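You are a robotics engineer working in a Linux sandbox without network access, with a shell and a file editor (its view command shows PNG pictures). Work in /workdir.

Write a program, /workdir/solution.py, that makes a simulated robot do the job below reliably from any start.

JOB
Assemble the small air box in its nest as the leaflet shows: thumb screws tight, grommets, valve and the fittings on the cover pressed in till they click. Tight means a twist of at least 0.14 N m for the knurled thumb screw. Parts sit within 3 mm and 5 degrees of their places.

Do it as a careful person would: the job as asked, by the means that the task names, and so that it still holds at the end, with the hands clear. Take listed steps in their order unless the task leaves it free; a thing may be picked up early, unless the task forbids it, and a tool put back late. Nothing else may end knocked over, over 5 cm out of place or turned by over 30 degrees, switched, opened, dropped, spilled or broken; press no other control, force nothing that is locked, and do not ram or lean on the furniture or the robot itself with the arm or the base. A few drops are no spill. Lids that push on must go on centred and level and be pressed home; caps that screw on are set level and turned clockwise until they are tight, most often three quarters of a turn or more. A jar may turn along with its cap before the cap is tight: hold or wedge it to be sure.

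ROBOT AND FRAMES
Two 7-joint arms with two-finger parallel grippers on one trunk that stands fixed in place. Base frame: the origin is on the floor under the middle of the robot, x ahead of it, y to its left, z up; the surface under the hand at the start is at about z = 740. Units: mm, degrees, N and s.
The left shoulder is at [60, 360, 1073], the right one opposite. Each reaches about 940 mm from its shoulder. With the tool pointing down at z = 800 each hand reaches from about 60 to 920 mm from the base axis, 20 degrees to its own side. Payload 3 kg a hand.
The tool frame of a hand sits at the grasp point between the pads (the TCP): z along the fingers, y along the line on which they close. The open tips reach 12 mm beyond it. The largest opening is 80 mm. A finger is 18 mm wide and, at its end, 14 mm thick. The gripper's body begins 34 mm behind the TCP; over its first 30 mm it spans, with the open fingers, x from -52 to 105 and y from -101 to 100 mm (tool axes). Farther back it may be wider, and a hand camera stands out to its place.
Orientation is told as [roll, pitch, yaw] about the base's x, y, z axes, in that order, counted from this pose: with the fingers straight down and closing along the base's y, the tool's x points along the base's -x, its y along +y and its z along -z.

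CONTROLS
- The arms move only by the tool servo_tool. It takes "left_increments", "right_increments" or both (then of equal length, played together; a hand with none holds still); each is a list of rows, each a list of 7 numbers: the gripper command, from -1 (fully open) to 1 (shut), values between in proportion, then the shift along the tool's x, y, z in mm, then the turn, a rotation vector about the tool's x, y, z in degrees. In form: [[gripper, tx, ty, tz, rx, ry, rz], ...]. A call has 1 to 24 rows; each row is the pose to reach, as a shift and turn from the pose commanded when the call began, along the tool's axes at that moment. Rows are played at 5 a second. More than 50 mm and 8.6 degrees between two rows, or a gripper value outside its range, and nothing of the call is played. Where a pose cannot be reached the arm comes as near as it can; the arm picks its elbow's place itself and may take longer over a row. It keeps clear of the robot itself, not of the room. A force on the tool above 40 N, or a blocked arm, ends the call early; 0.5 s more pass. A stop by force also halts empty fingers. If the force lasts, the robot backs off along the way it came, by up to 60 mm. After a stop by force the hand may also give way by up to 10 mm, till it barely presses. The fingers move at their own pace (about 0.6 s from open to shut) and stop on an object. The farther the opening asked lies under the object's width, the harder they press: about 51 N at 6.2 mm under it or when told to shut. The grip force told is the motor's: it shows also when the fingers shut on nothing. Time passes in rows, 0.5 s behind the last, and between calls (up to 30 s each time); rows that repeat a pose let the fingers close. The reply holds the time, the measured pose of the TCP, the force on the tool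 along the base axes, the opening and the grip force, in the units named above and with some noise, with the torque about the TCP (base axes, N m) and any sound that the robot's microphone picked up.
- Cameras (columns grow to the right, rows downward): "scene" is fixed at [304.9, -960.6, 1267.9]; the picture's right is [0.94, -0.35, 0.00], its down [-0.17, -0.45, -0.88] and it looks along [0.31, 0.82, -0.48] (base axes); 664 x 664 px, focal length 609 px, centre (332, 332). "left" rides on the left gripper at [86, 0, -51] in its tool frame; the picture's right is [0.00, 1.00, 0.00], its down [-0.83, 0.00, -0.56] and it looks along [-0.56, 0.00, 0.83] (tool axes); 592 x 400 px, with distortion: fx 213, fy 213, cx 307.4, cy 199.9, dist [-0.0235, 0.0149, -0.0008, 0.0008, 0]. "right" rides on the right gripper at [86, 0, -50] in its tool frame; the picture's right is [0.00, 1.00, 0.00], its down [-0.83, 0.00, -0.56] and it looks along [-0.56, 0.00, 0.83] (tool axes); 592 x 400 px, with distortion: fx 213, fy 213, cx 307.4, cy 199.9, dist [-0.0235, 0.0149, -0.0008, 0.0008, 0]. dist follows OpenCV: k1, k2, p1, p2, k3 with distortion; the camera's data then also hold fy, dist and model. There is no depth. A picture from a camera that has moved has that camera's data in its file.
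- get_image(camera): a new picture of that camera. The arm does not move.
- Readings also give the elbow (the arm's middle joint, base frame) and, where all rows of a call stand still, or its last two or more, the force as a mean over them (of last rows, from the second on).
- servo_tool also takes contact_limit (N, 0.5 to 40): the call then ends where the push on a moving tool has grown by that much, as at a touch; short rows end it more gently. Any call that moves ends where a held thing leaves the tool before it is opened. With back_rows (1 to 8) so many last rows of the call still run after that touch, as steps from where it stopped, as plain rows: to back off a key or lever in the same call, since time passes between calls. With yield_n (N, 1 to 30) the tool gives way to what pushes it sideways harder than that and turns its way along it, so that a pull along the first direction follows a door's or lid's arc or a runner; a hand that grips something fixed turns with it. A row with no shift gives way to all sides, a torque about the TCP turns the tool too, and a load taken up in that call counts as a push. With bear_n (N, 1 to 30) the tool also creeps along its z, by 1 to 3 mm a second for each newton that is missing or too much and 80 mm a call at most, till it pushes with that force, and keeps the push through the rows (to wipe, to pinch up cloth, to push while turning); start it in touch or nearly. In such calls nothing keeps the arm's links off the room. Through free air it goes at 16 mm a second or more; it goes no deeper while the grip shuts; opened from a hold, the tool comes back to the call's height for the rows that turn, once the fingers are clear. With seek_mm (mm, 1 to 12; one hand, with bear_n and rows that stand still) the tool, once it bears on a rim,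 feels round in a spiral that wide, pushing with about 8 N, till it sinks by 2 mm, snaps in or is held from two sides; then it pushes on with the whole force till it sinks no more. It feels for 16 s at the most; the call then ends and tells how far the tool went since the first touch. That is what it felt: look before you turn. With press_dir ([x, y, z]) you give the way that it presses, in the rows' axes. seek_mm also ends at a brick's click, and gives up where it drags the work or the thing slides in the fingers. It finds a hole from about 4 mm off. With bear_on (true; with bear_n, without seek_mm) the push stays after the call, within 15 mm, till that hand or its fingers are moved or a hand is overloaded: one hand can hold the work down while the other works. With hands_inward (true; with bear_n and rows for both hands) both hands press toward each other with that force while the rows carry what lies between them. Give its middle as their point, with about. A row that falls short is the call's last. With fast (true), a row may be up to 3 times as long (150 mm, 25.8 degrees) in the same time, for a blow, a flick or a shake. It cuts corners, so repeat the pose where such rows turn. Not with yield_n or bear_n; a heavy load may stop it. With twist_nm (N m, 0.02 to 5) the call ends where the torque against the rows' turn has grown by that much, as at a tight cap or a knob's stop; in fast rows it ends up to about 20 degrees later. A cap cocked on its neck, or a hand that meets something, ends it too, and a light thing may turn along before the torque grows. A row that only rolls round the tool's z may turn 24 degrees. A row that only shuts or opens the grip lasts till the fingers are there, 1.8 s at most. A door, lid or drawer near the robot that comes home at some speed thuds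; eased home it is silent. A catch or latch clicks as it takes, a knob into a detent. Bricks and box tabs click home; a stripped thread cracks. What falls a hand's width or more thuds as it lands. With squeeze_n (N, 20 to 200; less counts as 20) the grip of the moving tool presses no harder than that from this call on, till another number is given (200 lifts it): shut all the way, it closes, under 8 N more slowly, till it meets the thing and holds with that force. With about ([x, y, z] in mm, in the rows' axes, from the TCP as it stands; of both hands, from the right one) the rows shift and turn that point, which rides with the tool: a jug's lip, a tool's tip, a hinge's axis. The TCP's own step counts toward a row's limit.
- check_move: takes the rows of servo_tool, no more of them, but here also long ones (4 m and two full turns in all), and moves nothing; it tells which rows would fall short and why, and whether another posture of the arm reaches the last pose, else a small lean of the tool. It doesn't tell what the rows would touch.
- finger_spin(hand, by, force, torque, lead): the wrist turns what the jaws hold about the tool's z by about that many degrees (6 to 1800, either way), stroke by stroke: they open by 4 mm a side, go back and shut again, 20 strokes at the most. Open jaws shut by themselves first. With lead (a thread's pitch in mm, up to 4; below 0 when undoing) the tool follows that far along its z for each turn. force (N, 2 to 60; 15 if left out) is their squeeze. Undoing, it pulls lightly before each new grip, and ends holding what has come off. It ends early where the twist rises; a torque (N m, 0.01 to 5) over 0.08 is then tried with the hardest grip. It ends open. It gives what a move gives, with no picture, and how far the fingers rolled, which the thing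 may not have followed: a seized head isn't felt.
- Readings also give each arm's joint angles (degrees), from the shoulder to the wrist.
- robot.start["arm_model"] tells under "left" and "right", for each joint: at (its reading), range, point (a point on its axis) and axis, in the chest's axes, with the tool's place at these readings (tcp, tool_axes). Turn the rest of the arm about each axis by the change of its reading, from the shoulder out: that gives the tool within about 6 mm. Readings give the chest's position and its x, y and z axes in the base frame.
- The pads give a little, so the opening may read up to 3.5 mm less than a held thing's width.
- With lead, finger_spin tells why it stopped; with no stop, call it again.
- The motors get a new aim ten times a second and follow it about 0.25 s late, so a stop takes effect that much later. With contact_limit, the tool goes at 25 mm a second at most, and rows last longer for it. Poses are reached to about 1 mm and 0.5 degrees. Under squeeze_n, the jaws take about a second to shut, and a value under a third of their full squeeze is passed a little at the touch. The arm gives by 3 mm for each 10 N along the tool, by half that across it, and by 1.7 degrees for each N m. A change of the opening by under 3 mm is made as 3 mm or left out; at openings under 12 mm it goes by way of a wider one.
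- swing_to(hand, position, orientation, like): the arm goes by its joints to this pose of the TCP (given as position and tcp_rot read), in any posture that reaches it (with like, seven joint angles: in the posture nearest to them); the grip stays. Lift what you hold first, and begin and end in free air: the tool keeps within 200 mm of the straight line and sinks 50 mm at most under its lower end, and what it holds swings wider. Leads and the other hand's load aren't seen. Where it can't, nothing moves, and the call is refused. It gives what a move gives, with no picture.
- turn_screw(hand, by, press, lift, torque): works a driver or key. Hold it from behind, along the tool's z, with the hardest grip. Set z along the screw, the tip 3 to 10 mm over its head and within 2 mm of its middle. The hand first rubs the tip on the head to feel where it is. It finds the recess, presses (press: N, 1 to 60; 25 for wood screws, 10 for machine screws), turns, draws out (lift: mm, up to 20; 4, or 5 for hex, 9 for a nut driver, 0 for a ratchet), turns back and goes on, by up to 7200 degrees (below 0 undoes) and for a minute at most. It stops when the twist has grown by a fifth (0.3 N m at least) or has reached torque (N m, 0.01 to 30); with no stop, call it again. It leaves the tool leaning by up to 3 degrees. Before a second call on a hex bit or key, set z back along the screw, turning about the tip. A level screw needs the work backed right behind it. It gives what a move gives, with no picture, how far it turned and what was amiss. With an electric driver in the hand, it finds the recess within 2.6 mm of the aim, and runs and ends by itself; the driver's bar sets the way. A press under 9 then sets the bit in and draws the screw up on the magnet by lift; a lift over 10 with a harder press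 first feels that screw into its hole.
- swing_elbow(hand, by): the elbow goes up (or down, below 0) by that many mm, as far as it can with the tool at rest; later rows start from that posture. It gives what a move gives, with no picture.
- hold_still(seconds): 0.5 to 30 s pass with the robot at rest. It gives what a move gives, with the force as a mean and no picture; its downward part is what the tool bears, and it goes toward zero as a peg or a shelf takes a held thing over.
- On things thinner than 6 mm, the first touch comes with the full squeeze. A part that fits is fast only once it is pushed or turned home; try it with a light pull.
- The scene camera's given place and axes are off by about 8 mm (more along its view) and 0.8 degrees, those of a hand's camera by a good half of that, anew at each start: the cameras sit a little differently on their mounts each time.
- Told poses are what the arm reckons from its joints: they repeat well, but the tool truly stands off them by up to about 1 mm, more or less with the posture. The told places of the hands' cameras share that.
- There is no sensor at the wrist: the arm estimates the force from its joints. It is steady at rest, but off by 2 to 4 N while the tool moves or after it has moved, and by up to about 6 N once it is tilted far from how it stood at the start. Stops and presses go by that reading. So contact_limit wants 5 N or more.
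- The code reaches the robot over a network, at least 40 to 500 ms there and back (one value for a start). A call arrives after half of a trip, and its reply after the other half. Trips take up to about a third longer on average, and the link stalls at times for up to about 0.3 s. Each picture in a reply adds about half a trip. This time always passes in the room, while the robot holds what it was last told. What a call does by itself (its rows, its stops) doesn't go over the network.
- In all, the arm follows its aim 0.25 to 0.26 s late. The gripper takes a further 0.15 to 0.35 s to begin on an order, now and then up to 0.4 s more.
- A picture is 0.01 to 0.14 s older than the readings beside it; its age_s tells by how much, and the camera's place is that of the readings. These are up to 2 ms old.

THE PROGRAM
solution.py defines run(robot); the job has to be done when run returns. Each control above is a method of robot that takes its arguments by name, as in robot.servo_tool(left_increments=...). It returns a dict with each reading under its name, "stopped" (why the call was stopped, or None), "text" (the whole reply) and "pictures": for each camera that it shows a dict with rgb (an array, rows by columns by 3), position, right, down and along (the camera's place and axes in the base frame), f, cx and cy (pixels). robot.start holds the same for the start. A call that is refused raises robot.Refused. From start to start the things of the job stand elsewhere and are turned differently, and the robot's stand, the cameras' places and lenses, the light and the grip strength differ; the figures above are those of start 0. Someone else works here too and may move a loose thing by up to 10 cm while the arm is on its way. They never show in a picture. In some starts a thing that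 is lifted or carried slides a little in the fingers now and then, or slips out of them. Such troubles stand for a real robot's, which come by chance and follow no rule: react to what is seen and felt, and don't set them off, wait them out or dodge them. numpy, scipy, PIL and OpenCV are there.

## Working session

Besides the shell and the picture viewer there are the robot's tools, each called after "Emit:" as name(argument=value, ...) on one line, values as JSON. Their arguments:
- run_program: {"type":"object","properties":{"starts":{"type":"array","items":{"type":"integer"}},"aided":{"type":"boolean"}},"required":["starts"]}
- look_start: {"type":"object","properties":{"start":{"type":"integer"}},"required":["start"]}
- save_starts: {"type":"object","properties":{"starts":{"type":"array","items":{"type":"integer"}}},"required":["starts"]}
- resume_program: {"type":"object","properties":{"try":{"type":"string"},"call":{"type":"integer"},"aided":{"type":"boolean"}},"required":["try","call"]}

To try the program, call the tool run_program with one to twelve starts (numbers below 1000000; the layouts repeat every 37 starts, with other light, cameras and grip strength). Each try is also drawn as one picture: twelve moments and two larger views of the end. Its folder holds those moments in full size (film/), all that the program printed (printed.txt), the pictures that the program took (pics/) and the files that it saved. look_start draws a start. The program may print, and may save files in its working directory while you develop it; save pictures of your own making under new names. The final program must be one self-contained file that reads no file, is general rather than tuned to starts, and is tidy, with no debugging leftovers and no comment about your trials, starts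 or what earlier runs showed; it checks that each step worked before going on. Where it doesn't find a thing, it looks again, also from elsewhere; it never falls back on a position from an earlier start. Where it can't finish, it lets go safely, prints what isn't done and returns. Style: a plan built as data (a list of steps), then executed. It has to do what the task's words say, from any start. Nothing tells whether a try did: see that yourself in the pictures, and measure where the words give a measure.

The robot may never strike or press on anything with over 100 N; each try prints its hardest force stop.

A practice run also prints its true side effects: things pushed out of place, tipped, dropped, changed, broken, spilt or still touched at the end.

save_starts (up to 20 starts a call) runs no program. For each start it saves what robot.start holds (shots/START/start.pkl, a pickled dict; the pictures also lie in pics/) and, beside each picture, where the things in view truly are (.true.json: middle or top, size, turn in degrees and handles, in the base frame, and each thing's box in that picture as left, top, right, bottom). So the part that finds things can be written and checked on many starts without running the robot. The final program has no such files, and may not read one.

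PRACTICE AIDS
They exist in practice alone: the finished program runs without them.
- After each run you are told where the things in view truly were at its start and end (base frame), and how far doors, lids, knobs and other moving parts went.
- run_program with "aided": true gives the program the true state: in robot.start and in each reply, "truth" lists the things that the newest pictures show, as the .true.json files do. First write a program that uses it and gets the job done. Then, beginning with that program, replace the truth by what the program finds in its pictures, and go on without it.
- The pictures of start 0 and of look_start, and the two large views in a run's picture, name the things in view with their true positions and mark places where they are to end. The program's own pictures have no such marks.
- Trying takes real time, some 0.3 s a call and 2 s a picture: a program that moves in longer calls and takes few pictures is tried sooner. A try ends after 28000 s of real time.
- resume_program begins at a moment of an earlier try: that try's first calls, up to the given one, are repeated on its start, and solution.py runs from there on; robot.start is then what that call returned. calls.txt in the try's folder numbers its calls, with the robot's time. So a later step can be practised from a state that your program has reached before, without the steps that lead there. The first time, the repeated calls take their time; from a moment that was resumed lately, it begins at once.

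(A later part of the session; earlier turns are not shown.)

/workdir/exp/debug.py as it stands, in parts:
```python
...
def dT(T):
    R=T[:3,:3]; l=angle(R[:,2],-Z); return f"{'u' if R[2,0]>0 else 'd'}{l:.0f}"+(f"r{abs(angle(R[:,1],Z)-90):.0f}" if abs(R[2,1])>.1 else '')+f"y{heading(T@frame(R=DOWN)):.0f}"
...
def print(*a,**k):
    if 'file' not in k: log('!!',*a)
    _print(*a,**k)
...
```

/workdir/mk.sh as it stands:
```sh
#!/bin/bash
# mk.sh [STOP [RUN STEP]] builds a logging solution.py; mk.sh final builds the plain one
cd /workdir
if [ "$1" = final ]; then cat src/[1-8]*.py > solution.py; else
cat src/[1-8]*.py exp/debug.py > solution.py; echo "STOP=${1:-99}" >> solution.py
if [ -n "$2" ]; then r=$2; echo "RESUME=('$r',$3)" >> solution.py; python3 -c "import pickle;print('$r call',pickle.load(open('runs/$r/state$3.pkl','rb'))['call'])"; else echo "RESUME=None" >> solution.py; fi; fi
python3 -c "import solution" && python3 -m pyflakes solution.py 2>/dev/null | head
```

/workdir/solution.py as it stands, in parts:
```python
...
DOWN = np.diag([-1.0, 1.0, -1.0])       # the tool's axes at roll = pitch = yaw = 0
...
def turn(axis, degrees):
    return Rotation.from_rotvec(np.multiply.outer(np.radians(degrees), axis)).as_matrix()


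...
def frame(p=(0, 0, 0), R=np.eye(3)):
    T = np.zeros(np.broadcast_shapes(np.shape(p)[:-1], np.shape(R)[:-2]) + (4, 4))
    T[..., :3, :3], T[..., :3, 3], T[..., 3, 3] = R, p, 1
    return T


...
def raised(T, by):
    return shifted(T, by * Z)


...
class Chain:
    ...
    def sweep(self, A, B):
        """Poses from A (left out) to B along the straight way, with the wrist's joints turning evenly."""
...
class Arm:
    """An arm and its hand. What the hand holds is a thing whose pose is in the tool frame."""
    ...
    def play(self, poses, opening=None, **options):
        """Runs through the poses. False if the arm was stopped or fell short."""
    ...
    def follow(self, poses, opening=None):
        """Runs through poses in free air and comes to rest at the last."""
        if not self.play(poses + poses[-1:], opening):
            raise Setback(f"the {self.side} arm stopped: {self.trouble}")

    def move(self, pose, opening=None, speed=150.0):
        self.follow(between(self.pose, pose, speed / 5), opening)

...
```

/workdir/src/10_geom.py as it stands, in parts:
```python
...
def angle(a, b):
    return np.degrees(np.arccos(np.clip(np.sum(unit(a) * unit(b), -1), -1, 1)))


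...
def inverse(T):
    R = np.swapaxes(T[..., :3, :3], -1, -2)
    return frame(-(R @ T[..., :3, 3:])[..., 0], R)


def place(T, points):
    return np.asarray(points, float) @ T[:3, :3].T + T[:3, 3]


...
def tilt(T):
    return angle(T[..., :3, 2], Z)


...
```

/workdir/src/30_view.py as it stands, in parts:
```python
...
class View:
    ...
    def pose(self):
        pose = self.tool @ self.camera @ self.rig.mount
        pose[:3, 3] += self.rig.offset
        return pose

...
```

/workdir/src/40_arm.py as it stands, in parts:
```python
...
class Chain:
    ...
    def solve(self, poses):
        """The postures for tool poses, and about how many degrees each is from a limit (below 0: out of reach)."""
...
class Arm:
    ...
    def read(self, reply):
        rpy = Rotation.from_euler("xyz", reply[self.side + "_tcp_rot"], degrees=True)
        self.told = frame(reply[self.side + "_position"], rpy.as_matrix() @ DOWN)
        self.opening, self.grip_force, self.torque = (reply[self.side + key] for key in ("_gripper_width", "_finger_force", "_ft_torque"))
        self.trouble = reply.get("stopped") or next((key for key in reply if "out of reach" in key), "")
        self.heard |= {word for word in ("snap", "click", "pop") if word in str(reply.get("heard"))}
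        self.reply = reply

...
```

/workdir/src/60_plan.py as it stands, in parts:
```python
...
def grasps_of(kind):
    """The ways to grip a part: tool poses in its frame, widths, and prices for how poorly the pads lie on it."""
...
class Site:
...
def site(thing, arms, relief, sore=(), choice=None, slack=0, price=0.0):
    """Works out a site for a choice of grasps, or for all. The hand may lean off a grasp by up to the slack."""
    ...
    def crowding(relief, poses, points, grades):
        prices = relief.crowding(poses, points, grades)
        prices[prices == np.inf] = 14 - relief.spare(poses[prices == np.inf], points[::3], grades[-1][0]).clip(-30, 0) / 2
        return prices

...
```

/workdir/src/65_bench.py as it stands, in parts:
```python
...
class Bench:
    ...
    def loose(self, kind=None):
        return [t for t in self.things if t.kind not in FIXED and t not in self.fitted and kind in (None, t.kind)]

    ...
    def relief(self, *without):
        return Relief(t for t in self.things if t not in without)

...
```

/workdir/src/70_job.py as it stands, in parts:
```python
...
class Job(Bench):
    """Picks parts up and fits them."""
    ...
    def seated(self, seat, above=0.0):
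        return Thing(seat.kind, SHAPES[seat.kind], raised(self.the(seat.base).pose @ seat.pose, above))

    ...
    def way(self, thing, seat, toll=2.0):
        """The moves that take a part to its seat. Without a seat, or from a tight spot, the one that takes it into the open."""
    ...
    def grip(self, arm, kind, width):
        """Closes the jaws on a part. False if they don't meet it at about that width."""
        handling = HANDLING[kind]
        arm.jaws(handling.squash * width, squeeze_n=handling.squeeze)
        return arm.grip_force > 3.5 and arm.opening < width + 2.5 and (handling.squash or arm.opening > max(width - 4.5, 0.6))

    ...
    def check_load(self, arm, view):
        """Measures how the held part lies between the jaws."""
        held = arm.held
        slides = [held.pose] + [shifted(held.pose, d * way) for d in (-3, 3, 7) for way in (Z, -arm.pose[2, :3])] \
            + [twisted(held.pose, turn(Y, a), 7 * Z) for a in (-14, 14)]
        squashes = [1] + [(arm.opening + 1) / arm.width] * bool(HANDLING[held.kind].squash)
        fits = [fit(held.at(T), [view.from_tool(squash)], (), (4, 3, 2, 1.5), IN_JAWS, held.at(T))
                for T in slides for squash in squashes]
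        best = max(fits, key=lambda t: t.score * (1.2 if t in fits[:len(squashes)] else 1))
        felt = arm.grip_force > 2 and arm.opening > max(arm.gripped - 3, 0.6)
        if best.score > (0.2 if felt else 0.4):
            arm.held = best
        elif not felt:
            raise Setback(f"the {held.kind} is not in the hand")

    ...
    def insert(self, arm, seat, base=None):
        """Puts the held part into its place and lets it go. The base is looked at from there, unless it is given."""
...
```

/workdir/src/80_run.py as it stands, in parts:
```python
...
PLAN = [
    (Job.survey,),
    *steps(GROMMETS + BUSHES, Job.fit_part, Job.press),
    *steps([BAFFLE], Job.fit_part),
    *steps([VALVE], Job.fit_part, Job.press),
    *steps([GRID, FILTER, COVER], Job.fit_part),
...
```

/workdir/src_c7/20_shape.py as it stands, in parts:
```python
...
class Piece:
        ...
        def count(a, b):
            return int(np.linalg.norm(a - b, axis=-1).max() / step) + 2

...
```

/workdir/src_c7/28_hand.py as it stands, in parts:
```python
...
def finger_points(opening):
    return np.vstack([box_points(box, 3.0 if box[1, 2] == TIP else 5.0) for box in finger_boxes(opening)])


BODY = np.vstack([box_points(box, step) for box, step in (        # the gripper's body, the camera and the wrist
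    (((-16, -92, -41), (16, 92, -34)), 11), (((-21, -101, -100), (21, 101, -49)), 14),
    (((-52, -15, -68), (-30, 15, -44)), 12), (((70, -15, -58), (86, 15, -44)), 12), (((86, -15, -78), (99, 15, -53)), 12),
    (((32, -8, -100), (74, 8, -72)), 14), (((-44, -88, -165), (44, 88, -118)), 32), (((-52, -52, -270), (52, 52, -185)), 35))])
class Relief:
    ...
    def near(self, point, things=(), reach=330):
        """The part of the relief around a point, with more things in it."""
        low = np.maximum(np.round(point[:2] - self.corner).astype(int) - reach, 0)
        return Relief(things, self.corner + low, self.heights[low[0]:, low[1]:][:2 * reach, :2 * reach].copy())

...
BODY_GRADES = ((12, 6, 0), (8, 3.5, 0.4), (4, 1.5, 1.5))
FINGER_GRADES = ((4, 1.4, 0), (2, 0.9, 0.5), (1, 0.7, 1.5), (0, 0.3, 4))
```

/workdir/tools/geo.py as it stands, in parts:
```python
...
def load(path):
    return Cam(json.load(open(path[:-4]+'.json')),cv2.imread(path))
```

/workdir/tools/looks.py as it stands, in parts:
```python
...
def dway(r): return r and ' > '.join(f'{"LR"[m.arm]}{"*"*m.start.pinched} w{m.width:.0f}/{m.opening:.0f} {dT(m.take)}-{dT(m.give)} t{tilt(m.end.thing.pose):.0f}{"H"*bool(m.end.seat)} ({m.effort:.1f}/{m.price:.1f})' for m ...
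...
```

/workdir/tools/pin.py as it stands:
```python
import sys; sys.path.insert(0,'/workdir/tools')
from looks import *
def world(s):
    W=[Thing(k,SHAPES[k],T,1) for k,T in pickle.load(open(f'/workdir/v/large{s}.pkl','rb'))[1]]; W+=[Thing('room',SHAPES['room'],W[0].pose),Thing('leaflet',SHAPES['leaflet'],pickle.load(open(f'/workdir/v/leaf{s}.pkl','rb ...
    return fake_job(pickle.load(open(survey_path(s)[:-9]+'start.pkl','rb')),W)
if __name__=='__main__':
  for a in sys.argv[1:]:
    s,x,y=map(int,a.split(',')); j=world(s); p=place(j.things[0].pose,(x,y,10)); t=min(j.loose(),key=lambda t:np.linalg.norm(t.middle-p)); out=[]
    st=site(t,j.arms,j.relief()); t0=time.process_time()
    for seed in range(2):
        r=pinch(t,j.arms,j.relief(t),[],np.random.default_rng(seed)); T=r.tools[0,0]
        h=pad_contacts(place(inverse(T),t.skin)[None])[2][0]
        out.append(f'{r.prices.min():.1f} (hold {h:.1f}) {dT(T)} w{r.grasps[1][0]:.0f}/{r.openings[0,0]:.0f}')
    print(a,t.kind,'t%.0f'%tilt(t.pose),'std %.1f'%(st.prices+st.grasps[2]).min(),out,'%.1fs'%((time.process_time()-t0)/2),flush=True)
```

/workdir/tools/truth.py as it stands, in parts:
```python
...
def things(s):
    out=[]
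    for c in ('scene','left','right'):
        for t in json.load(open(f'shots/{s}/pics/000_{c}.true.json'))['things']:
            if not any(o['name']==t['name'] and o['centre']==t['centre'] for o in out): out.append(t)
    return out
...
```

```bash
cd /workdir && python3 - <<'E'
def sub(f,a,b,n=1):
    s=open('src/'+f).read(); assert s.count(a)==1,(f,a,s.count(a)); open('src/'+f,'w').write(s.replace(a,b))
sub('70_job.py','''        felt = arm.grip_force > 2 and arm.opening > max(arm.gripped - 3, 0.6)
        if best.score > (0.2 if felt else 0.4):
            arm.held = best
        elif not felt:
''','''        empty = arm.grip_force < 2 or arm.opening < arm.gripped - 3
        if best.score > (0.4 if empty else 0.2):
            arm.held = best
        elif empty or arm.gripped < 3:
''')
sub('70_job.py','arm.opening > max(width - 4.5, 0.6))','arm.opening > width - 4.5)')
E
./mk.sh; export OMP_NUM_THREADS=1 OPENBLAS_NUM_THREADS=1; cat > /tmp/a.py <<'E'
import sys; sys.path.insert(0,'/workdir/tools')
from pin import *
for s in map(int,sys.argv[1:]):
    j=world(s); H=j.things[0].pose
    for step in PLAN[1:-1]:
        action,seat=step
        if action is not Job.fit_part: continue
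        if not j.loose(seat.kind): continue
        t=j.loose(seat.kind)[0]
        if seat.kind in ('elbow','sensor') or seat.kind=='grid' and s==3:
            t0=time.process_time(); way=j.way(t,seat); print(s,seat.kind,place(inverse(H),t.middle).round(),'t%.0f'%tilt(t.pose),dway(way),'%.0fs'%(time.process_time()-t0),flush=True)
        t.pose=j.seated(seat).pose; j.fitted.append(t)
E
(python3 /tmp/a.py 0 1 2 3 4 > /tmp/o1 2>&1 & python3 /tmp/a.py 5 6 7 8 9 >/tmp/o2 2>&1; wait); cat /tmp/o1 /tmp/o2
```

```text
0 elbow [359. 275.   7.] t92 R w30/44 d23y56-d30y-150 t90 (1.9/2.1) > L w34/48 d30y120-u60y90 t0H (0.5/1.5) > L w16/30 d0y-0-u0y-90 t0 (0.1/0.1) 5s
0 sensor [198. 176.  15.] t0 R w18/32 u8y180-u8y180 t0 (0.3/0.3) 0s
1 elbow [342. 282.   8.] t90 R w30/44 d8y62-d15y0 t90 (1.0/1.0) > L w34/48 d30y-90-u60y90 t0H (0.5/1.5) > L w16/30 d0y-0-d0y-90 t0 (0.1/0.1) 5s
1 sensor [463.  53.   9.] t90 R w40/54 u53y74-d37y90 t0 (1.7/2.1) 0s
2 elbow [422. 115.   8.] t90 R w34/48 u10r7y-174-u7y30 t90 (0.5/0.5) > L w34/48 d30y-150-u60y90 t0H (0.5/1.5) > L w16/30 u0y-0-u0y-90 t0 (0.1/0.1) 5s
2 sensor [354.  57.  10.] t90 R w40/54 u8y27-u7y-30 t90 (0.2/0.2) > R w40/54 u52y-30-d38y90 t0 (1.7/2.5) 8s
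3 grid [-332.  266.    4.] t0 L w4/18 d0y82-d0y-120 t0 (4.3/4.3) > R w11/25 d0y-120-d0y90 t0 (0.3/0.3) 2s
3 elbow [246. 185.  20.] t0 R w16/30 d0y88-d0y90 t0 (0.1/0.1) 0s
3 sensor [198. 176.  15.] t0 R w18/32 u15y179-u15y180 t0 (0.3/0.3) 0s
4 elbow [336. 241.   8.] t90 R* w41/54 d2y175-u6y-80 t90 (0.8/1.7) 8s
4 sensor [256.  95.   9.] t90 L w40/54 d30y-5-u52y180 t0 (0.5/2.0) > L w40/54 d0y180-u0y-90 t0 (0.1/0.1) 8s
5 elbow [310. 232.   8.] t90 R w34/42 d10r10y10-d0y120 t90 (5.1/5.1) > L w34/48 d30y120-u60y90 t0H (0.5/1.5) > L w16/30 d0y0-u0y-90 t0 (0.1/0.1) 6s
5 sensor [198. 176.  15.] t0 R w18/32 u8y-180-u8y-180 t0 (0.3/0.3) 0s
6 elbow [246. 185.  20.] t0 R w34/48 u0y179-d0y180 t0 (0.1/0.1) 0s
6 sensor [  29. -120.   10.] t90 R w40/54 u45y162-u45y90 t90 (1.3/1.9) > R w40/54 u52y-90-d38y90 t0 (1.7/2.1) 8s
7 elbow [246. 185.  20.] t0 R w16/30 u0y89-u0y90 t0 (0.1/0.1) 0s
7 sensor [198. 176.  15.] t0 R w18/32 u8y-180-u8y180 t0 (0.3/0.3) 0s
8 elbow [317. 233.   8.] t90 R w30/38 u8y-176-u15y120 t90 (1.9/2.0) > L w34/48 d30y-150-u60y90 t0H (0.5/1.5) > L w16/30 u0y-0-d0y-90 t0 (0.1/0.1) 5s
8 sensor [261. 249.   9.] t90 R* w41/51 d26y41-d26y83 t90 (1.6/1.8) 11s
9 elbow [384. 234.   8.] t90 R w30/44 d8y12-d15y0 t90 (1.6/1.7) > L w34/48 d30y-90-u60y90 t0H (0.5/1.5) > L w16/30 u0y-0-d0y-90 t0 (0.1/0.1) 4s
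9 sensor [198. 176.  15.] t0 R w40/54 d0y90-u0y90 t0 (0.5/0.5) 0s
```

```bash
cd /workdir && export OMP_NUM_THREADS=1 OPENBLAS_NUM_THREADS=1; cat > /tmp/a.py <<'E'
import sys; sys.path.insert(0,'/workdir/tools')
from pin import *
j=world(1); H=j.things[0].pose
for action,seat in PLAN[1:-1]:
    if action is not Job.fit_part or not j.loose(seat.kind): continue
    t=j.loose(seat.kind)[0]
    if seat.kind=='elbow': break
    t.pose=j.seated(seat).pose; j.fitted.append(t)
print(t.pose[:3,:3], j.seated(seat).pose)
G,W,P=grasps_of('elbow'); e=j.seated(seat,2); rel=j.relief().near(e.middle,[e]); st=site(t,j.arms,j.relief())
for k in range(len(G)):
    if abs(W[k]-33.7)<.1 and P[k]<.13:
        T=e.pose@G[k]
        if 20<angle(T[:3,2],-Z)<70: print(dT(T),'along',T[:3,2].round(1),'room',[a.chain.solve(T[None])[1][0].round() for a in j.arms],'body',rel.crowding(T[None],BODY,BODY_GRADES),'fing',rel.crowding(T[None],finger_points(42),FINGER_GRADES),'start',st.prices[:,k],dT(t.pose@G[k]))
E
python3 /tmp/a.py
```

```text
[[ 0.47 -0.06 -0.88]
 [ 0.87 -0.11  0.48]
 [-0.13 -0.99 -0.  ]] [[  0.    -1.    -0.   537.41]
 [  1.     0.     0.     6.92]
 [ -0.    -0.     1.   827.1 ]
 [  0.     0.     0.     1.  ]]
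d67y180 along [-0.9  0.  -0.4] room [np.float64(1.0), np.float64(-5.0)] body [inf] fing [0.5] start [inf inf] u24r7y155
d60y180 along [-0.9  0.  -0.5] room [np.float64(11.0), np.float64(5.0)] body [inf] fing [0.5] start [inf inf] u31r7y156
d52y180 along [-0.8  0.  -0.6] room [np.float64(22.0), np.float64(15.0)] body [inf] fing [0.5] start [inf inf] u38r7y157
d45y180 along [-0.7  0.  -0.7] room [np.float64(34.0), np.float64(27.0)] body [inf] fing [0.5] start [inf inf] u45r7y159
d37y180 along [-0.6  0.  -0.8] room [np.float64(46.0), np.float64(38.0)] body [inf] fing [0.5] start [inf inf] u53r7y161
d30y180 along [-0.5  0.  -0.9] room [np.float64(49.0), np.float64(51.0)] body [0.4] fing [0.] start [inf inf] u60r7y164
d22y180 along [-0.4  0.  -0.9] room [np.float64(51.0), np.float64(53.0)] body [0.] fing [0.] start [inf inf] u68r7y169
u23y180 along [ 0.4 -0.  -0.9] room [np.float64(11.0), np.float64(14.0)] body [0.] fing [0.] start [inf inf] u112r7y-46
u30y180 along [ 0.5 -0.  -0.9] room [np.float64(9.0), np.float64(11.0)] body [0.] fing [0.] start [inf inf] u120r7y-41
u38y180 along [ 0.6 -0.  -0.8] room [np.float64(10.0), np.float64(12.0)] body [0.] fing [0.5] start [inf inf] u127r7y-38
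u45y180 along [ 0.7 -0.  -0.7] room [np.float64(15.0), np.float64(16.0)] body [0.4] fing [0.5] start [inf inf] u135r7y-36
u53y180 along [ 0.8 -0.  -0.6] room [np.float64(15.0), np.float64(21.0)] body [1.5] fing [0.5] start [inf inf] u142r7y-34
u60y180 along [ 0.9 -0.  -0.5] room [np.float64(10.0), np.float64(14.0)] body [inf] fing [0.5] start [inf inf] u149r7y-33
u68y180 along [ 0.9 -0.  -0.4] room [np.float64(6.0), np.float64(10.0)] body [inf] fing [0.5] start [inf inf] u156r7y-31
d68y-0 along [ 0.9 -0.  -0.4] room [np.float64(4.0), np.float64(2.0)] body [0.4] fing [0.5] start [inf inf] d156r7y149
d60y-0 along [ 0.9 -0.  -0.5] room [np.float64(-1.0), np.float64(-4.0)] body [0.] fing [0.5] start [inf inf] d149r7y147
d53y-0 along [ 0.8 -0.  -0.6] room [np.float64(-8.0), np.float64(-11.0)] body [0.] fing [0.5] start [inf inf] d142r7y146
d45y-0 along [ 0.7 -0.  -0.7] room [np.float64(-18.0), np.float64(-16.0)] body [0.] fing [0.5] start [inf inf] d135r7y144
d38y-0 along [ 0.6 -0.  -0.8] room [np.float64(-5.0), np.float64(-2.0)] body [0.] fing [0.5] start [inf inf] d127r7y142
d30y-0 along [ 0.5 -0.  -0.9] room [np.float64(9.0), np.float64(11.0)] body [0.] fing [0.] start [inf inf] d120r7y139
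d23y-0 along [ 0.4 -0.  -0.9] room [np.float64(11.0), np.float64(14.0)] body [0.] fing [0.] start [inf inf] d112r7y134
u22y-0 along [-0.4  0.  -0.9] room [np.float64(64.0), np.float64(63.0)] body [0.] fing [0.] start [inf inf] d68r7y-11
u30y-0 along [-0.5  0.  -0.9] room [np.float64(59.0), np.float64(51.0)] body [0.] fing [0.] start [inf inf] d60r7y-16
u37y-0 along [-0.6  0.  -0.8] room [np.float64(46.0), np.float64(38.0)] body [0.] fing [0.5] start [inf inf] d53r7y-19
u45y-0 along [-0.7  0.  -0.7] room [np.float64(34.0), np.float64(27.0)] body [0.] fing [0.5] start [inf inf] d45r7y-21
u52y-0 along [-0.8  0.  -0.6] room [np.float64(22.0), np.float64(15.0)] body [1.5] fing [0.5] start [inf inf] d38r7y-23
u60y-0 along [-0.9  0.  -0.5] room [np.float64(11.0), np.float64(5.0)] body [inf] fing [0.5] start [inf inf] d31r7y-24
u67y-0 along [-0.9  0.  -0.4] room [np.float64(1.0), np.float64(-5.0)] body [inf] fing [0.5] start [inf inf] d24r7y-25
```

```bash
cd /workdir && ./mk.sh 99 027_start1 24 && python3 -c "
import solution as s
for n,p in enumerate(s.PLAN): print(n,p[0].__name__,p[-1].kind if len(p)>1 else '',end='; ')"
```

```text
027_start1 call 901
0 survey ; 1 fit_part grommet; 2 press grommet; 3 fit_part grommet; 4 press grommet; 5 fit_part grommet; 6 press grommet; 7 fit_part bush; 8 press bush; 9 fit_part bush; 10 press bush; 11 fit_part bush; 12 press bush; 13 fit_part baffle; 14 fit_part valve; 15 press valve; 16 fit_part grid; 17 fit_part filter; 18 fit_part cover; 19 fit_part screw; 20 run_down screw; 21 fit_part screw; 22 run_down screw; 23 fit_part screw; 24 run_down screw; 25 fit_part screw; 26 run_down screw; 27 tighten screw; 28 tighten screw; 29 tighten screw; 30 tighten screw; 31 fit_part bung; 32 press bung; 33 fit_part elbow; 34 press elbow; 35 fit_part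 sensor; 36 press sensor; 37 fit_part straightener; 38 press straightener; 39 fit_part cap; 40 press cap; 41 hands_clear ; 
```

Emit:
resume_program(try="027_start1", call=901)

```text
start 1: the program ran to its end; ended at 3203 s after 746 calls; force stops 1, the hardest at 40 N; side effects: none; picture: runs/030_start1/film.png
truly, at the start (base frame, mm): water baffle middle [697.0, -282.0, 753.0], turned 0.0 degrees; support grid middle [642.0, 303.0, 744.0], turned -72.0 degrees; small filter element middle [447.0, 255.0, 758.0], turned 63.0 degrees; small air box cover middle [424.0, -340.0, 769.0], turned 167.0 degrees; brass bush middle [755.0, 110.0, 752.0], turned -52.0 degrees; brass bush middle [436.0, 110.0, 752.0], turned -117.0 degrees; brass bush middle [777.0, -339.0, 752.0], turned 170.0 degrees; flow straightener middle [803.0, -460.0, 753.0], turned 122.0 degrees; mounting grommet middle [612.0, 115.0, 749.0], turned 20.0 degrees; mounting grommet middle [691.0, 140.0, 749.0], turned 156.0 degrees; mounting grommet middle [702.0, -26.0, 760.0], turned -90.0 degrees; knurled thumb screw middle [748.0, 22.0, 765.0], turned -90.0 degrees; knurled thumb screw middle [773.0, 216.0, 748.0], turned -115.0 degrees; knurled thumb screw middle [673.0, -72.0, 765.0], turned -109.0 degrees; knurled thumb screw middle [888.0, -347.0, 748.0], turned -46.0 degrees; drain valve middle [669.0, 201.0, 748.0], turned 11.0 degrees
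truly, at the end (base frame, mm): small air box cover middle [561.0, -50.0, 832.0], turned -90.0 degrees; brass bush middle [594.0, -168.0, 771.0], turned -39.0 degrees; brass bush middle [526.0, 69.0, 771.0], turned -65.0 degrees; brass bush middle [526.0, -168.0, 771.0], turned -179.0 degrees; mounting grommet middle [526.0, 68.0, 766.0], turned 6.0 degrees; mounting grommet middle [594.0, -168.0, 766.0], turned -112.0 degrees; mounting grommet middle [526.0, -168.0, 766.0], turned -26.0 degrees; knurled thumb screw middle [637.0, -120.0, 819.0], turned -55.0 degrees; knurled thumb screw middle [483.0, -120.0, 819.0], turned 6.0 degrees; knurled thumb screw middle [483.0, 20.0, 819.0], turned -129.0 degrees; knurled thumb screw middle [637.0, 20.0, 819.0], turned -127.0 degrees; blanking bung middle [589.0, -2.0, 838.0], turned 89.0 degrees; air temperature sensor middle [536.0, -38.0, 839.0], turned -90.0 degrees; breather elbow middle [537.0, 17.0, 843.0], turned -90.0 degrees; outlet dust cap middle [560.0, -96.0, 864.0], turned 87.0 degrees
DONE t=3203 cpu=113 mem=259
```

```bash
cd /workdir && cut -c1-170 runs/030_start1/log.txt | tr -s ' ' | head -190
```

```text
[902 2032s] posture right [-89.5, -59.3, 111.7, 103.2, 61.9, 64.7, -15.4]
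[902 2033s] STEP 33 fit_part elbow try 1 cpu 2
[911 2049s] measured elbow[ 842.2 -392.8 748.4] t90 s0.58 local [342.6 282.3 8.4] moved 0.6 0 (was s0.60)
[911 2049s] way R w30/44 d8y62-d15y0 t90 (1.0/1.0) > L w34/48 d30y-90-u60y-0 t0 (0.5/3.2)
[918 2066s] feel 0.0 z756.9 xy[ 0. -0.3] 
[919 2067s] grip True w30.1/30.5 gf35.8
[921 2068s] load [-0.4 0.7 -0.1] [ 1. -0.3 0.2] s0.52 w30.1 gf36.2
[921 2068s] set_down
[924 2078s] feel 1.9 z756.3 xy[-0.1 0.5] touch
[926 2080s] released at [-275.3 -28.3 9.2] tilt 89.9
[936 2102s] measured elbow[541.3 240.2 748.5] t90 s0.48 local [-290.5 -18.4 8.5] moved 1.9 1 (was s0.52)
[936 2102s] way L w34/48 d31r6y-85-u60y90 t0H (1.5/2.5) > L w16/30 d0y0-u0y-90 t0 (0.1/0.1)
[944 2120s] feel 0.3 z761.1 xy[0.4 0.1] 
[945 2121s] grip True w32.5/33.7 gf37.7
[947 2123s] load [-0. 0.2 0.4] [ 0.5 -0.4 0.1] s0.57 w32.5 gf37.5
[947 2123s] insert
[951 2131s] load [ 0.2 -0.6 -0.1] [ 0.3 0.6 -0.2] s0.56 w32.5 gf37.7
[951 2131s] sighted trays [0.1 0.2 0.1] -0.0 s0.87 n1
[958 2140s] feel 1.4 z776.7 xy[-0.1 -0.1] 
[960 2143s] released at [-119.5 142.1 13.4] tilt 0.4
[968 2157s] measured elbow[693.6 69.6 767.4] t0 s0.57 local [-119.9 133.8 27.4] moved 1.3 0 (was s0.56)
[968 2157s] way L w16/30 d0y-3-u0y-90 t0 (0.1/0.1)
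[975 2170s] feel 0.7 z778.3 xy[ 0. -0.1] 
[976 2172s] grip True w15.8/15.7 gf37.7
[978 2173s] load [ 0.3 -0.1 0.4] [0. 1.3 0. ] s0.44 w15.8 gf37.1
[978 2173s] insert
[981 2178s] load [-0. 0.1 0. ] [ 0.3 -2. 0.3] s0.43 w15.8 gf37.3
[981 2178s] sighted cover [1. 0.1 0.7] -0.4 s0.49 n1
[985 2181s] load [ 0.1 -0.1 -0.2] [-0. 0. 0.4] s0.39 w15.8 gf37.5
[985 2181s] sighted cover [ 1. -1.2 0.6] -0.5 s0.51 n1
[989 2187s] feel 6.0 z861.0 xy[-0.2 -0.5] touch
[990 2187s] stopped: stopped in row 3 (left hand): it sank and bears again, or is held from two sides; the commanded pose is now the measured one
[990 2190s] bear(20, 3){'seek_mm': 3} d[-0.1 0. -5.4] z855.6 F[-1.1 -0.5 0.4]
[992 2192s] released at [-57.1 -22.8 89.2] tilt 0.4
[993 2193s] STEP 34 press elbow try 1 cpu 15
[996 2197s] feel 5.6 z871.6 xy[ 0.6 -0.1] touch
[997 2197s] heard snap
[997 2199s] bear(30, 8) d[-0.4 -0.2 -1.4] z870.2 F[-10. 7.6 29.2]
[999 2201s] STEP 35 fit_part sensor try 1 cpu 15
[1009 2223s] measured sensor[ 613. -513.7 749.3] t90 s0.38 local [463.5 53.2 9.3] moved 0.3 1 (was s0.46)
[1019 2239s] measured sensor[ 613.1 -513.7 749.4] t90 s0.38 local [463.5 53.2 9.4] moved 0.3 0 (was s0.46)
[1019 2239s] REFUTED sensor[ 613.2 -513.4 749.3] t90 s0.46
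[1019 2239s] look over [ 463. 763. -663. -363.]
[1028 2247s] right hand out of reach, approached as far as the arm can row 13 (row 13: joint 1 at its end (1 is at the shoulder); short by 15.0 mm and 5.0 degrees) 
[1035 2263s] measured cap[ 708. -383.3 765.4] t0 s0.02 local [333.1 148.1 25.4] moved 2.0 0 (was s0.74)
[1035 2263s] stock(7 views): cap[ 720.3 -422.3 765.4] t0 s0.65 | missing ['sensor']
[1035 2263s] look over [ 450. 750. -680. -420.]
[1050 2281s] right hand out of reach, approached as far as the arm can row 12 (row 12: joint 1, 7 at its end (1 is at the shoulder); short by 10.0 mm and 8.0 degree
[1050 2284s] stock(7 views): | missing ['sensor']
[1050 2284s] look over [ 450. 750. -460. -160.]
[1066 2306s] measured cap[ 720.4 -422.1 766.3] t0 s0.78 local [371.8 160.6 26.3] moved 1.0 0 (was s0.65)
[1066 2306s] stock(8 views): | missing ['sensor']
[1066 2306s] look over [ 670. 970. -680. -420.]
[1083 2330s] right hand out of reach, approached as far as the arm can row 5 (row 5: joint 1 at its end (1 is at the shoulder); short by 15.0 mm and 3.0 degrees) [-
[1083 2332s] measured straightener[ 802.9 -460.6 753. ] t0 s0.62 local [410.4 243. 13. ] moved 0.4 0 (was s0.65)
[1083 2332s] stock(7 views): | missing ['sensor']
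[1083 2332s] look over [ 260. 530. -680. -420.]
[1099 2355s] stock(8 views): | missing ['sensor']
[1099 2355s] look over [ 670. 970. -460. -160.]
[1117 2379s] measured cap[ 720.6 -422.4 765.4] t0 s0.64 local [372.2 160.8 25.4] moved 0.4 0 (was s0.65)
[1117 2379s] stock(8 views): sensor[ 786.4 -245.2 752.3] t57 s0.32 | missing []
[1125 2394s] measured sensor[ 783. -252.6 761.9] t171 s0.24 local [202.3 223.2 21.9] moved 12.6 116 (was s0.32)
[1125 2394s] REFUTED sensor[ 786.4 -245.2 752.3] t57 s0.32
[1125 2394s] look over [ 260. 530. -460. -160.]
[1141 2415s] stock(8 views): | missing ['sensor']
[1141 2415s] look over [ 450. 750. -200. 100.]
[1157 2436s] stock(8 views): sensor[ 555. -161. 770.4] t6 s0.32 | missing []
[1164 2452s] measured sensor[ 566.8 -153.7 765.1] t116 s0.27 local [103.5 7. 25.1] moved 14.9 121 (was s0.32)
[1173 2463s] measured sensor[ 561. -166.9 764.6] t141 s0.23 local [116.6 1.2 24.6] moved 10.2 138 (was s0.32)
[1173 2463s] REFUTED sensor[ 555. -161. 770.4] t6 s0.32
[1173 2463s] look over [ 670. 970. -200. 100.]
[1189 2482s] stock(8 views): | missing ['sensor']
[1189 2482s] look over [ 260. 530. -200. 100.]
[1206 2506s] stock(8 views): | missing ['sensor']
[1206 2506s] look over [450. 750. 60. 360.]
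[1217 2527s] posture left [-75.7, 19.2, 76.3, 156.0, 22.4, 8.1, -84.0]
[1223 2538s] posture left [1.5, 67.8, 44.9, 51.1, -40.0, 99.3, -173.8]
[1224 2539s] stock(8 views): | missing ['sensor']
[1224 2539s] look over [670. 970. 60. 360.]
[1225 2539s] posture left [1.6, 65.6, 45.2, 50.6, -39.2, 101.4, -174.0]
[1226 2545s] posture left [-15.5, 63.8, 44.4, 61.8, -38.6, 76.5, -155.5]
[1228 2547s] posture left [-19.1, 55.3, 49.6, 83.4, -44.0, 70.0, -170.9]
[1230 2549s] posture left [-18.3, 59.1, 36.0, 70.9, -44.5, 55.0, -123.8]
[1241 2564s] stock(8 views): | missing ['sensor']
[1241 2564s] look over [260. 530. 60. 360.]
[1250 2575s] posture left [55.6, -14.1, -57.4, 166.5, 32.3, 25.2, -120.7]
[1254 2582s] posture left [70.4, 29.3, -41.6, 117.7, 19.8, 67.2, -193.9]
[1256 2584s] posture left [76.9, -7.3, -54.4, 159.6, -5.1, 31.9, -152.3]
[1257 2586s] stock(8 views): | missing ['sensor']
[1257 2586s] look over [450. 750. 320. 620.]
[1258 2586s] posture left [36.1, 35.2, -31.3, 104.7, 8.1, 68.1, -208.7]
[1266 2596s] posture left [16.8, 19.4, -48.1, 135.5, 57.8, 48.3, -136.1]
[1268 2598s] posture left [29.3, 7.2, -41.9, 149.9, 76.8, 21.8, -113.6]
[1272 2604s] posture left [69.6, 48.3, -70.3, 128.7, 59.9, 44.4, -2.9]
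[1274 2611s] stock(8 views): | missing ['sensor']
[1274 2611s] look over [670. 970. 320. 620.]
[1287 2623s] posture left [-0.5, 59.8, -39.3, 69.2, 63.7, 71.0, -112.4]
[1290 2629s] posture left [16.3, 73.1, -55.9, 52.9, 65.4, 74.8, 90.6]
[1292 2635s] stock(8 views): | missing ['sensor']
[1292 2635s] look over [260. 530. 320. 620.]
[1308 2658s] stock(8 views): | missing ['sensor']
[1308 2658s] look over [ 405. 705. -311. -11.]
[1326 2687s] stock(8 views): sensor[ 642.2 -143.7 761.3] t24 s0.30 | missing []
[1333 2706s] measured sensor[ 640.5 -150.3 759.7] t0 s0.26 local [100. 80.7 19.7] moved 7.0 24 (was s0.30)
[1342 2717s] measured sensor[ 641.7 -147.7 760.6] t0 s0.21 local [97.4 81.9 20.6] moved 4.0 24 (was s0.30)
[1342 2717s] REFUTED sensor[ 642.2 -143.7 761.3] t24 s0.30
[1342 2717s] look over [ 450. 750. -200. 100.]
[1358 2738s] stock(8 views): sensor[ 551.8 -153.6 761.7] t50 s0.34 | missing []
[1366 2756s] measured sensor[ 558.4 -149. 775.9] t0 s0.25 local [98.7 -1.4 35.9] moved 16.3 50 (was s0.34)
[1374 2767s] measured sensor[ 550.7 -149.8 760.2] t53 s0.24 local [99.6 -9.1 20.2] moved 4.3 15 (was s0.34)
[1374 2767s] REFUTED sensor[ 551.8 -153.6 761.7] t50 s0.34
[1374 2767s] look over [ 450. 750. -460. -160.]
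[1391 2791s] measured cap[ 720.2 -422.8 765.4] t0 s0.67 local [372.6 160.4 25.4] moved 0.5 0 (was s0.65)
[1391 2791s] stock(8 views): | missing ['sensor']
[1391 2791s] look over [ 260. 530. -200. 100.]
[1409 2821s] stock(8 views): | missing ['sensor']
[1409 2821s] look over [ 260. 530. -460. -160.]
[1425 2844s] stock(8 views): | missing ['sensor']
[1425 2844s] look over [ 670. 970. -200. 100.]
[1440 2867s] posture right [-9.9, 42.0, 40.6, 103.6, -68.9, 35.8, 73.5]
[1443 2872s] stock(8 views): | missing ['sensor']
[1443 2872s] look over [ 670. 970. -460. -160.]
[1455 2889s] posture right [-60.1, 47.5, 57.1, 118.8, -60.0, 22.7, 5.1]
[1460 2896s] measured cap[ 720.3 -422.2 765.4] t0 s0.65 local [372. 160.5 25.4] moved 0.1 0 (was s0.65)
[1460 2896s] stock(8 views): sensor[ 786.8 -230.7 757.8] t147 s0.31 | missing []
[1467 2913s] measured sensor[ 795.9 -221. 761.9] t0 s0.27 local [170.8 236.1 21.9] moved 13.9 147 (was s0.31)
[1470 2914s] posture right [-11.9, 51.9, 44.0, 80.9, -64.5, 68.7, 109.6]
[1472 2917s] posture right [-50.5, 72.2, 73.1, 94.1, -60.6, 49.8, -27.5]
[1475 2925s] measured sensor[ 787.3 -232.1 756.9] t149 s0.17 local [181.9 227.5 16.9] moved 1.8 3 (was s0.31)
[1475 2925s] REFUTED sensor[ 786.8 -230.7 757.8] t147 s0.31
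[1475 2925s] look over [450. 750. 60. 360.]
[1491 2950s] posture left [41.9, 65.7, -39.7, 52.5, 29.4, 95.9, -199.5]
[1492 2952s] stock(8 views): | missing ['sensor']
[1492 2952s] look over [260. 530. 60. 360.]
[1494 2958s] posture left [75.9, 32.4, -47.5, 117.5, 24.0, 68.2, -197.1]
[1510 2980s] posture left [54.3, -4.8, -29.4, 160.9, 3.6, 32.3, 22.0]
[1511 2984s] stock(8 views): | missing ['sensor']
[1511 2984s] look over [ 450. 750. -680. -420.]
[1529 3012s] stock(8 views): sensor[ 613.1 -513.3 749.2] t90 s0.51 | missing []
[1536 3025s] measured sensor[ 612.9 -513.5 749.1] t90 s0.40 local [463.2 53. 9.1] moved 0.3 1 (was s0.51)
[1544 3037s] measured sensor[ 613. -513.4 749.1] t90 s0.45 local [463.1 53.1 9.1] moved 0.2 1 (was s0.51)
[1544 3037s] way R w40/54 u53y74-d38y90 t0 (1.7/2.5)
[1546 3038s] posture right [-37.3, 51.0, 42.1, 105.8, -81.4, 88.0, -27.5]
[1551 3050s] feel 0.2 z759.1 xy[0.6 0.2] 
[1552 3052s] grip True w39.1/40.0 gf38.0
[1554 3053s] load [ 0.1 -0.1 -0. ] [ 0.6 -1. 0.7] s0.47 w39.1 gf37.3
[1554 3053s] insert
[1555 3053s] posture right [-43.0, 38.0, 49.7, 109.6, -74.0, 91.1, -35.2]
[1557 3060s] load [ 0.1 -0.4 -0. ] [ 0.8 -0.6 0.7] s0.59 w39.1 gf37.4
[1557 3060s] sighted cover [ 0.7 -0.5 -0. ] -0.7 s0.48 n1
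[1559 3064s] feel 0.7 z853.4 xy[ 0.8 -0.6] 
[1561 3066s] released at [-12.1 -16.9 89.7] tilt 0.5
[1562 3067s] STEP 36 press sensor try 1 cpu 108
[1565 3072s] feel 5.1 z865.8 xy[ 0.2 -0. ] touch
[1566 3072s] heard snap
[1566 3075s] bear(30, 8) d[-0.3 -0.2 -1.4] z864.4 F[-6. -6. 29.2]
[1568 3077s] STEP 37 fit_part straightener try 1 cpu 108
[1575 3086s] posture right [-30.5, 51.9, 27.9, 87.3, -58.4, 33.2, 53.9]
[1577 3093s] measured straightener[ 802.7 -460.2 753. ] t0 s0.58 local [410. 242.8 13. ] moved 0.6 0 (was s0.65)
[1577 3093s] way R w12/26 d0y-75-d0y180 t0 (0.2/0.2)
[1582 3102s] feel -0.1 z767.4 xy[-0.4 0.2] 
[1583 3104s] grip True w10.9/11.9 gf24.2
[1585 3105s] load [-0.2 0.3 -0.4] [-0.4 0.6 -0.1] s0.41 w10.9 gf24.4
[1585 3105s] insert
[1587 3107s] posture right [-37.6, 42.3, 69.2, 120.9, -51.5, 53.3, -13.5]
[1588 3112s] load [ 0.2 -0.1 0.4] [ 0.2 2.2 -0.2] s0.78 w10.8 gf29.4
[1588 3112s] sighted cover [ 1. -0.6 -0.3] -0.2 s0.49 n1
[1592 3115s] load [ 0.3 -0.1 -0.3] [ 0.2 -0.1 0.2] s0.79 w10.8 gf28.6
[1592 3115s] sighted cover [ 1.1 -0.7 -0.2] -0.2 s0.50 n1
[1599 3125s] feel 0.4 z874.6 xy[-0.3 -0.3] 
[1601 3127s] released at [ 45.9 0. 108. ] tilt 0.1
[1602 3128s] STEP 38 press straightener try 1 cpu 110
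[1604 3132s] feel 4.4 z885.8 xy[0.3 0.3] touch
[1605 3134s] bear(8, 8) d[ 0.2 0.1 -0.2] z885.6 F[-0.8 -1.1 6.9]
[1607 3136s] STEP 39 fit_part cap try 1 cpu 110
[1612 3142s] posture right [-34.4, 45.8, 38.6, 97.2, -59.5, 57.4, 45.4]
[1614 3150s] measured cap[ 720.4 -422.4 766.5] t0 s0.72 local [372.1 160.5 26.5] moved 0.2 0 (was s0.65)
[1614 3150s] way R w41/55 u0y-105-u0y0 t0 (0.3/0.3)
[1620 3160s] feel -0.6 z779.8 xy[-0.1 0.2] 
[1621 3162s] grip True w37.4/41.3 gf27.7
[1623 3163s] load [-2.6 -0.1 3.6] [ -0.4 -16.2 -0.1] s0.57 w37.2 gf27.5
[1623 3163s] insert
[1625 3165s] posture right [-31.0, 20.6, 49.8, 125.2, -40.5, 40.2, -31.7]
[1627 3174s] load [ 2.5 0.2 -2.5] [-0.1 11.5 -0.2] s0.55 w39.4 gf38.6
[1627 3174s] sighted cover [ 1.3 -0.6 0.1] -0.1 s0.49 n1
[1631 3178s] load [-0.1 0.1 -0.4] [ 0.5 1.6 -0.1] s0.54 w40.0 gf31.7
[1631 3178s] sighted cover [ 1.3 -0.6 0.2] -0.1 s0.53 n1
[1638 3187s] feel 0.7 z880.1 xy[-0.3 -0.2] 
[1640 3189s] released at [ 45.7 0.5 113. ] tilt 0.2
[1641 3190s] STEP 40 press cap try 1 cpu 113
```

View /workdir/runs/030_start1/film.png

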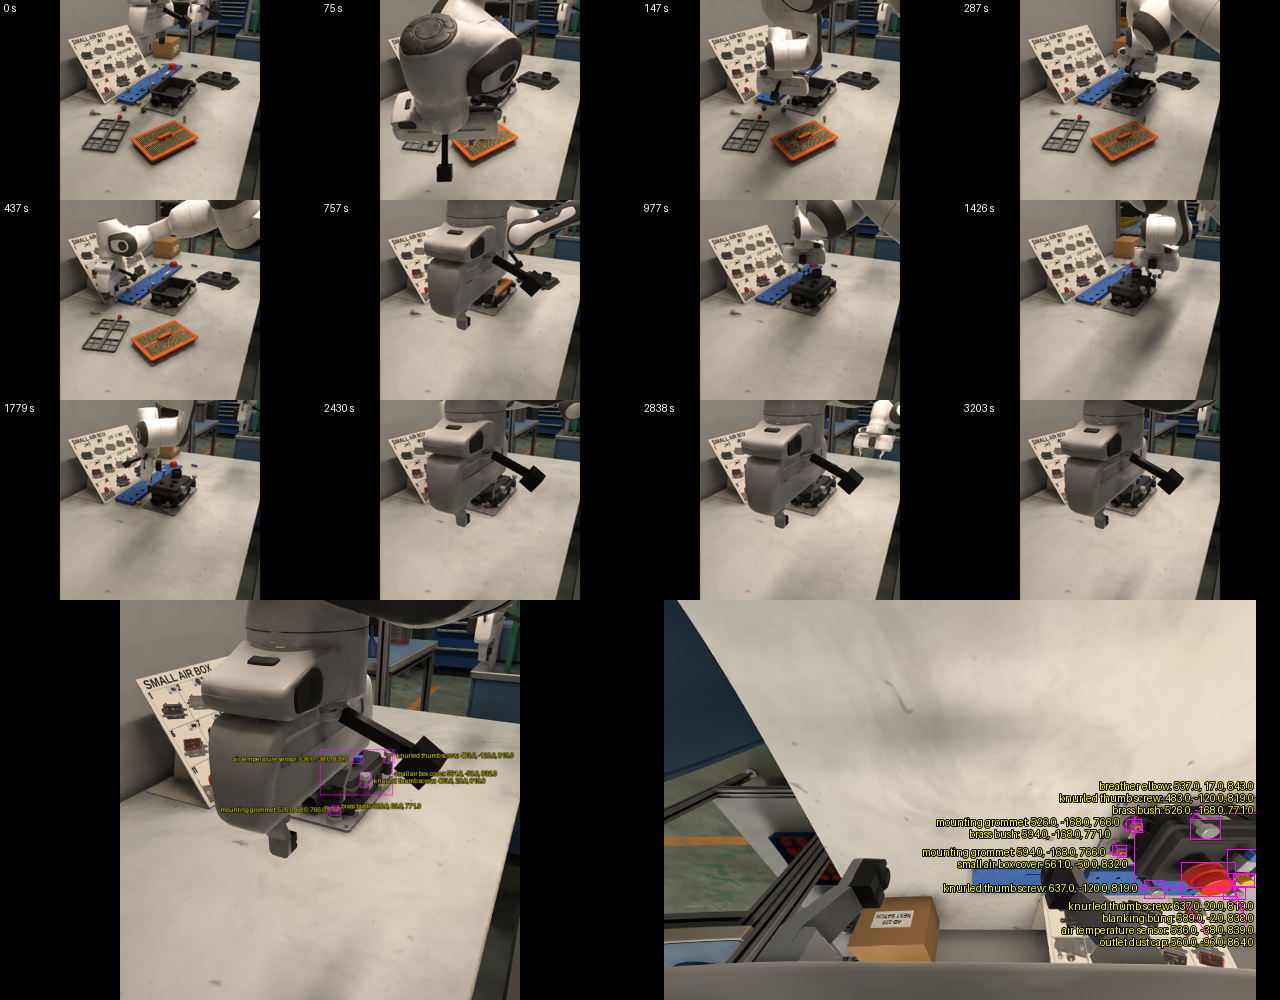

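```bash
cd /workdir && tail -8 runs/030_start1/log.txt | tr -s ' '; grep 'out of reach' runs/030_start1/log.txt | sed 's/.*arm can//' ; grep posture runs/030_start1/log.txt | grep right | head -3
```

```text
[1638 3187s] feel 0.7 z880.1 xy[-0.3 -0.2] 
[1640 3189s] released at [ 45.7 0.5 113. ] tilt 0.2
[1641 3190s] STEP 40 press cap try 1 cpu 113
[1643 3194s] feel 5.1 z890.9 xy[0.3 0.4] touch
[1644 3194s] heard snap
[1644 3196s] bear(30, 8) d[ 0.2 -0.3 -1.4] z889.5 F[-4.5 -6.5 28.4]
[1646 3198s] STEP 41 hands_clear try 1 cpu 113
[1647 3203s] !! DONE t=3203 cpu=113 mem=259
 row 13 (row 13: joint 1 at its end (1 is at the shoulder); short by 15.0 mm and 5.0 degrees) [-163.7, -89.3, 89.5, 74.9, 97.8, 115.4, -168.0]
 row 12 (row 12: joint 1, 7 at its end (1 is at the shoulder); short by 10.0 mm and 8.0 degrees) [-163.5, -44.0, 137.7, 97.0, 31.5, 60.6, -209.1]
 row 5 (row 5: joint 1 at its end (1 is at the shoulder); short by 15.0 mm and 3.0 degrees) [-163.8, -87.1, 87.8, 66.4, 97.5, 107.5, -144.9]
[902 2032s]       posture right [-89.5, -59.3, 111.7, 103.2, 61.9, 64.7, -15.4]
[1440 2867s]       posture right [-9.9, 42.0, 40.6, 103.6, -68.9, 35.8, 73.5]
[1455 2889s]       posture right [-60.1, 47.5, 57.1, 118.8, -60.0, 22.7, 5.1]
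```

```bash
cd /workdir && cat src/[1-8]*.py > solution.py && cat >> solution.py <<'E'
import pickle
def run(robot):
    d=pickle.load(open('/workdir/runs/027_start1/state24.pkl','rb')); like=d['start']['right_joint angles']
    robot.start={**d['start'],**robot.start}; arm=Arm(robot,'right')
    def show(tag):
        r=arm.reply; b=arm.chain.solve(arm.pose[None])[0][0]; e=np.array(r['right_elbow'])
        print(tag,round(r['t']),r['right_position'],r['right_joint angles'],e,'off %.0f'%((e-arm.chain.shoulder)@turn(Z,b[0])@Y),arm.trouble,[ (k,v) for k,v in r.items() if not k.startswith(('left_','right_','chest')) and k not in('t','text','pictures','stopped')])
    arm.play([arm.pose]); show('start')
    arm.move(raised(arm.pose,100)); show('up')
    arm.read(robot.swing_elbow(hand='right',by=300)); show('elbow')
    arm.read(robot.swing_elbow(hand='right',by=300)); show('elbow')
    arm.follow(arm.chain.sweep(arm.pose,arm.home)); show('home')
    arm.read(robot.swing_to(hand='right',position=arm.home[:3,3].tolist(),orientation=[0,0,0],like=like)); show('swing')
    arm.follow(arm.chain.sweep(arm.pose,frame((700,-400,950),DOWN))); show('out')
    arm.read(robot.swing_elbow(hand='right',by=-100)); show('elbow down')
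    arm.follow(arm.chain.sweep(arm.pose,frame((600,-200,950),DOWN))); show('out')
    arm.follow(arm.chain.sweep(arm.pose,frame((700,-400,950),DOWN))); show('out')
    arm.read(robot.swing_elbow(hand='right',by=300)); show('elbow')
    arm.read(robot.swing_elbow(hand='right',by=300)); show('elbow')
E
```

```text
(no output)
```

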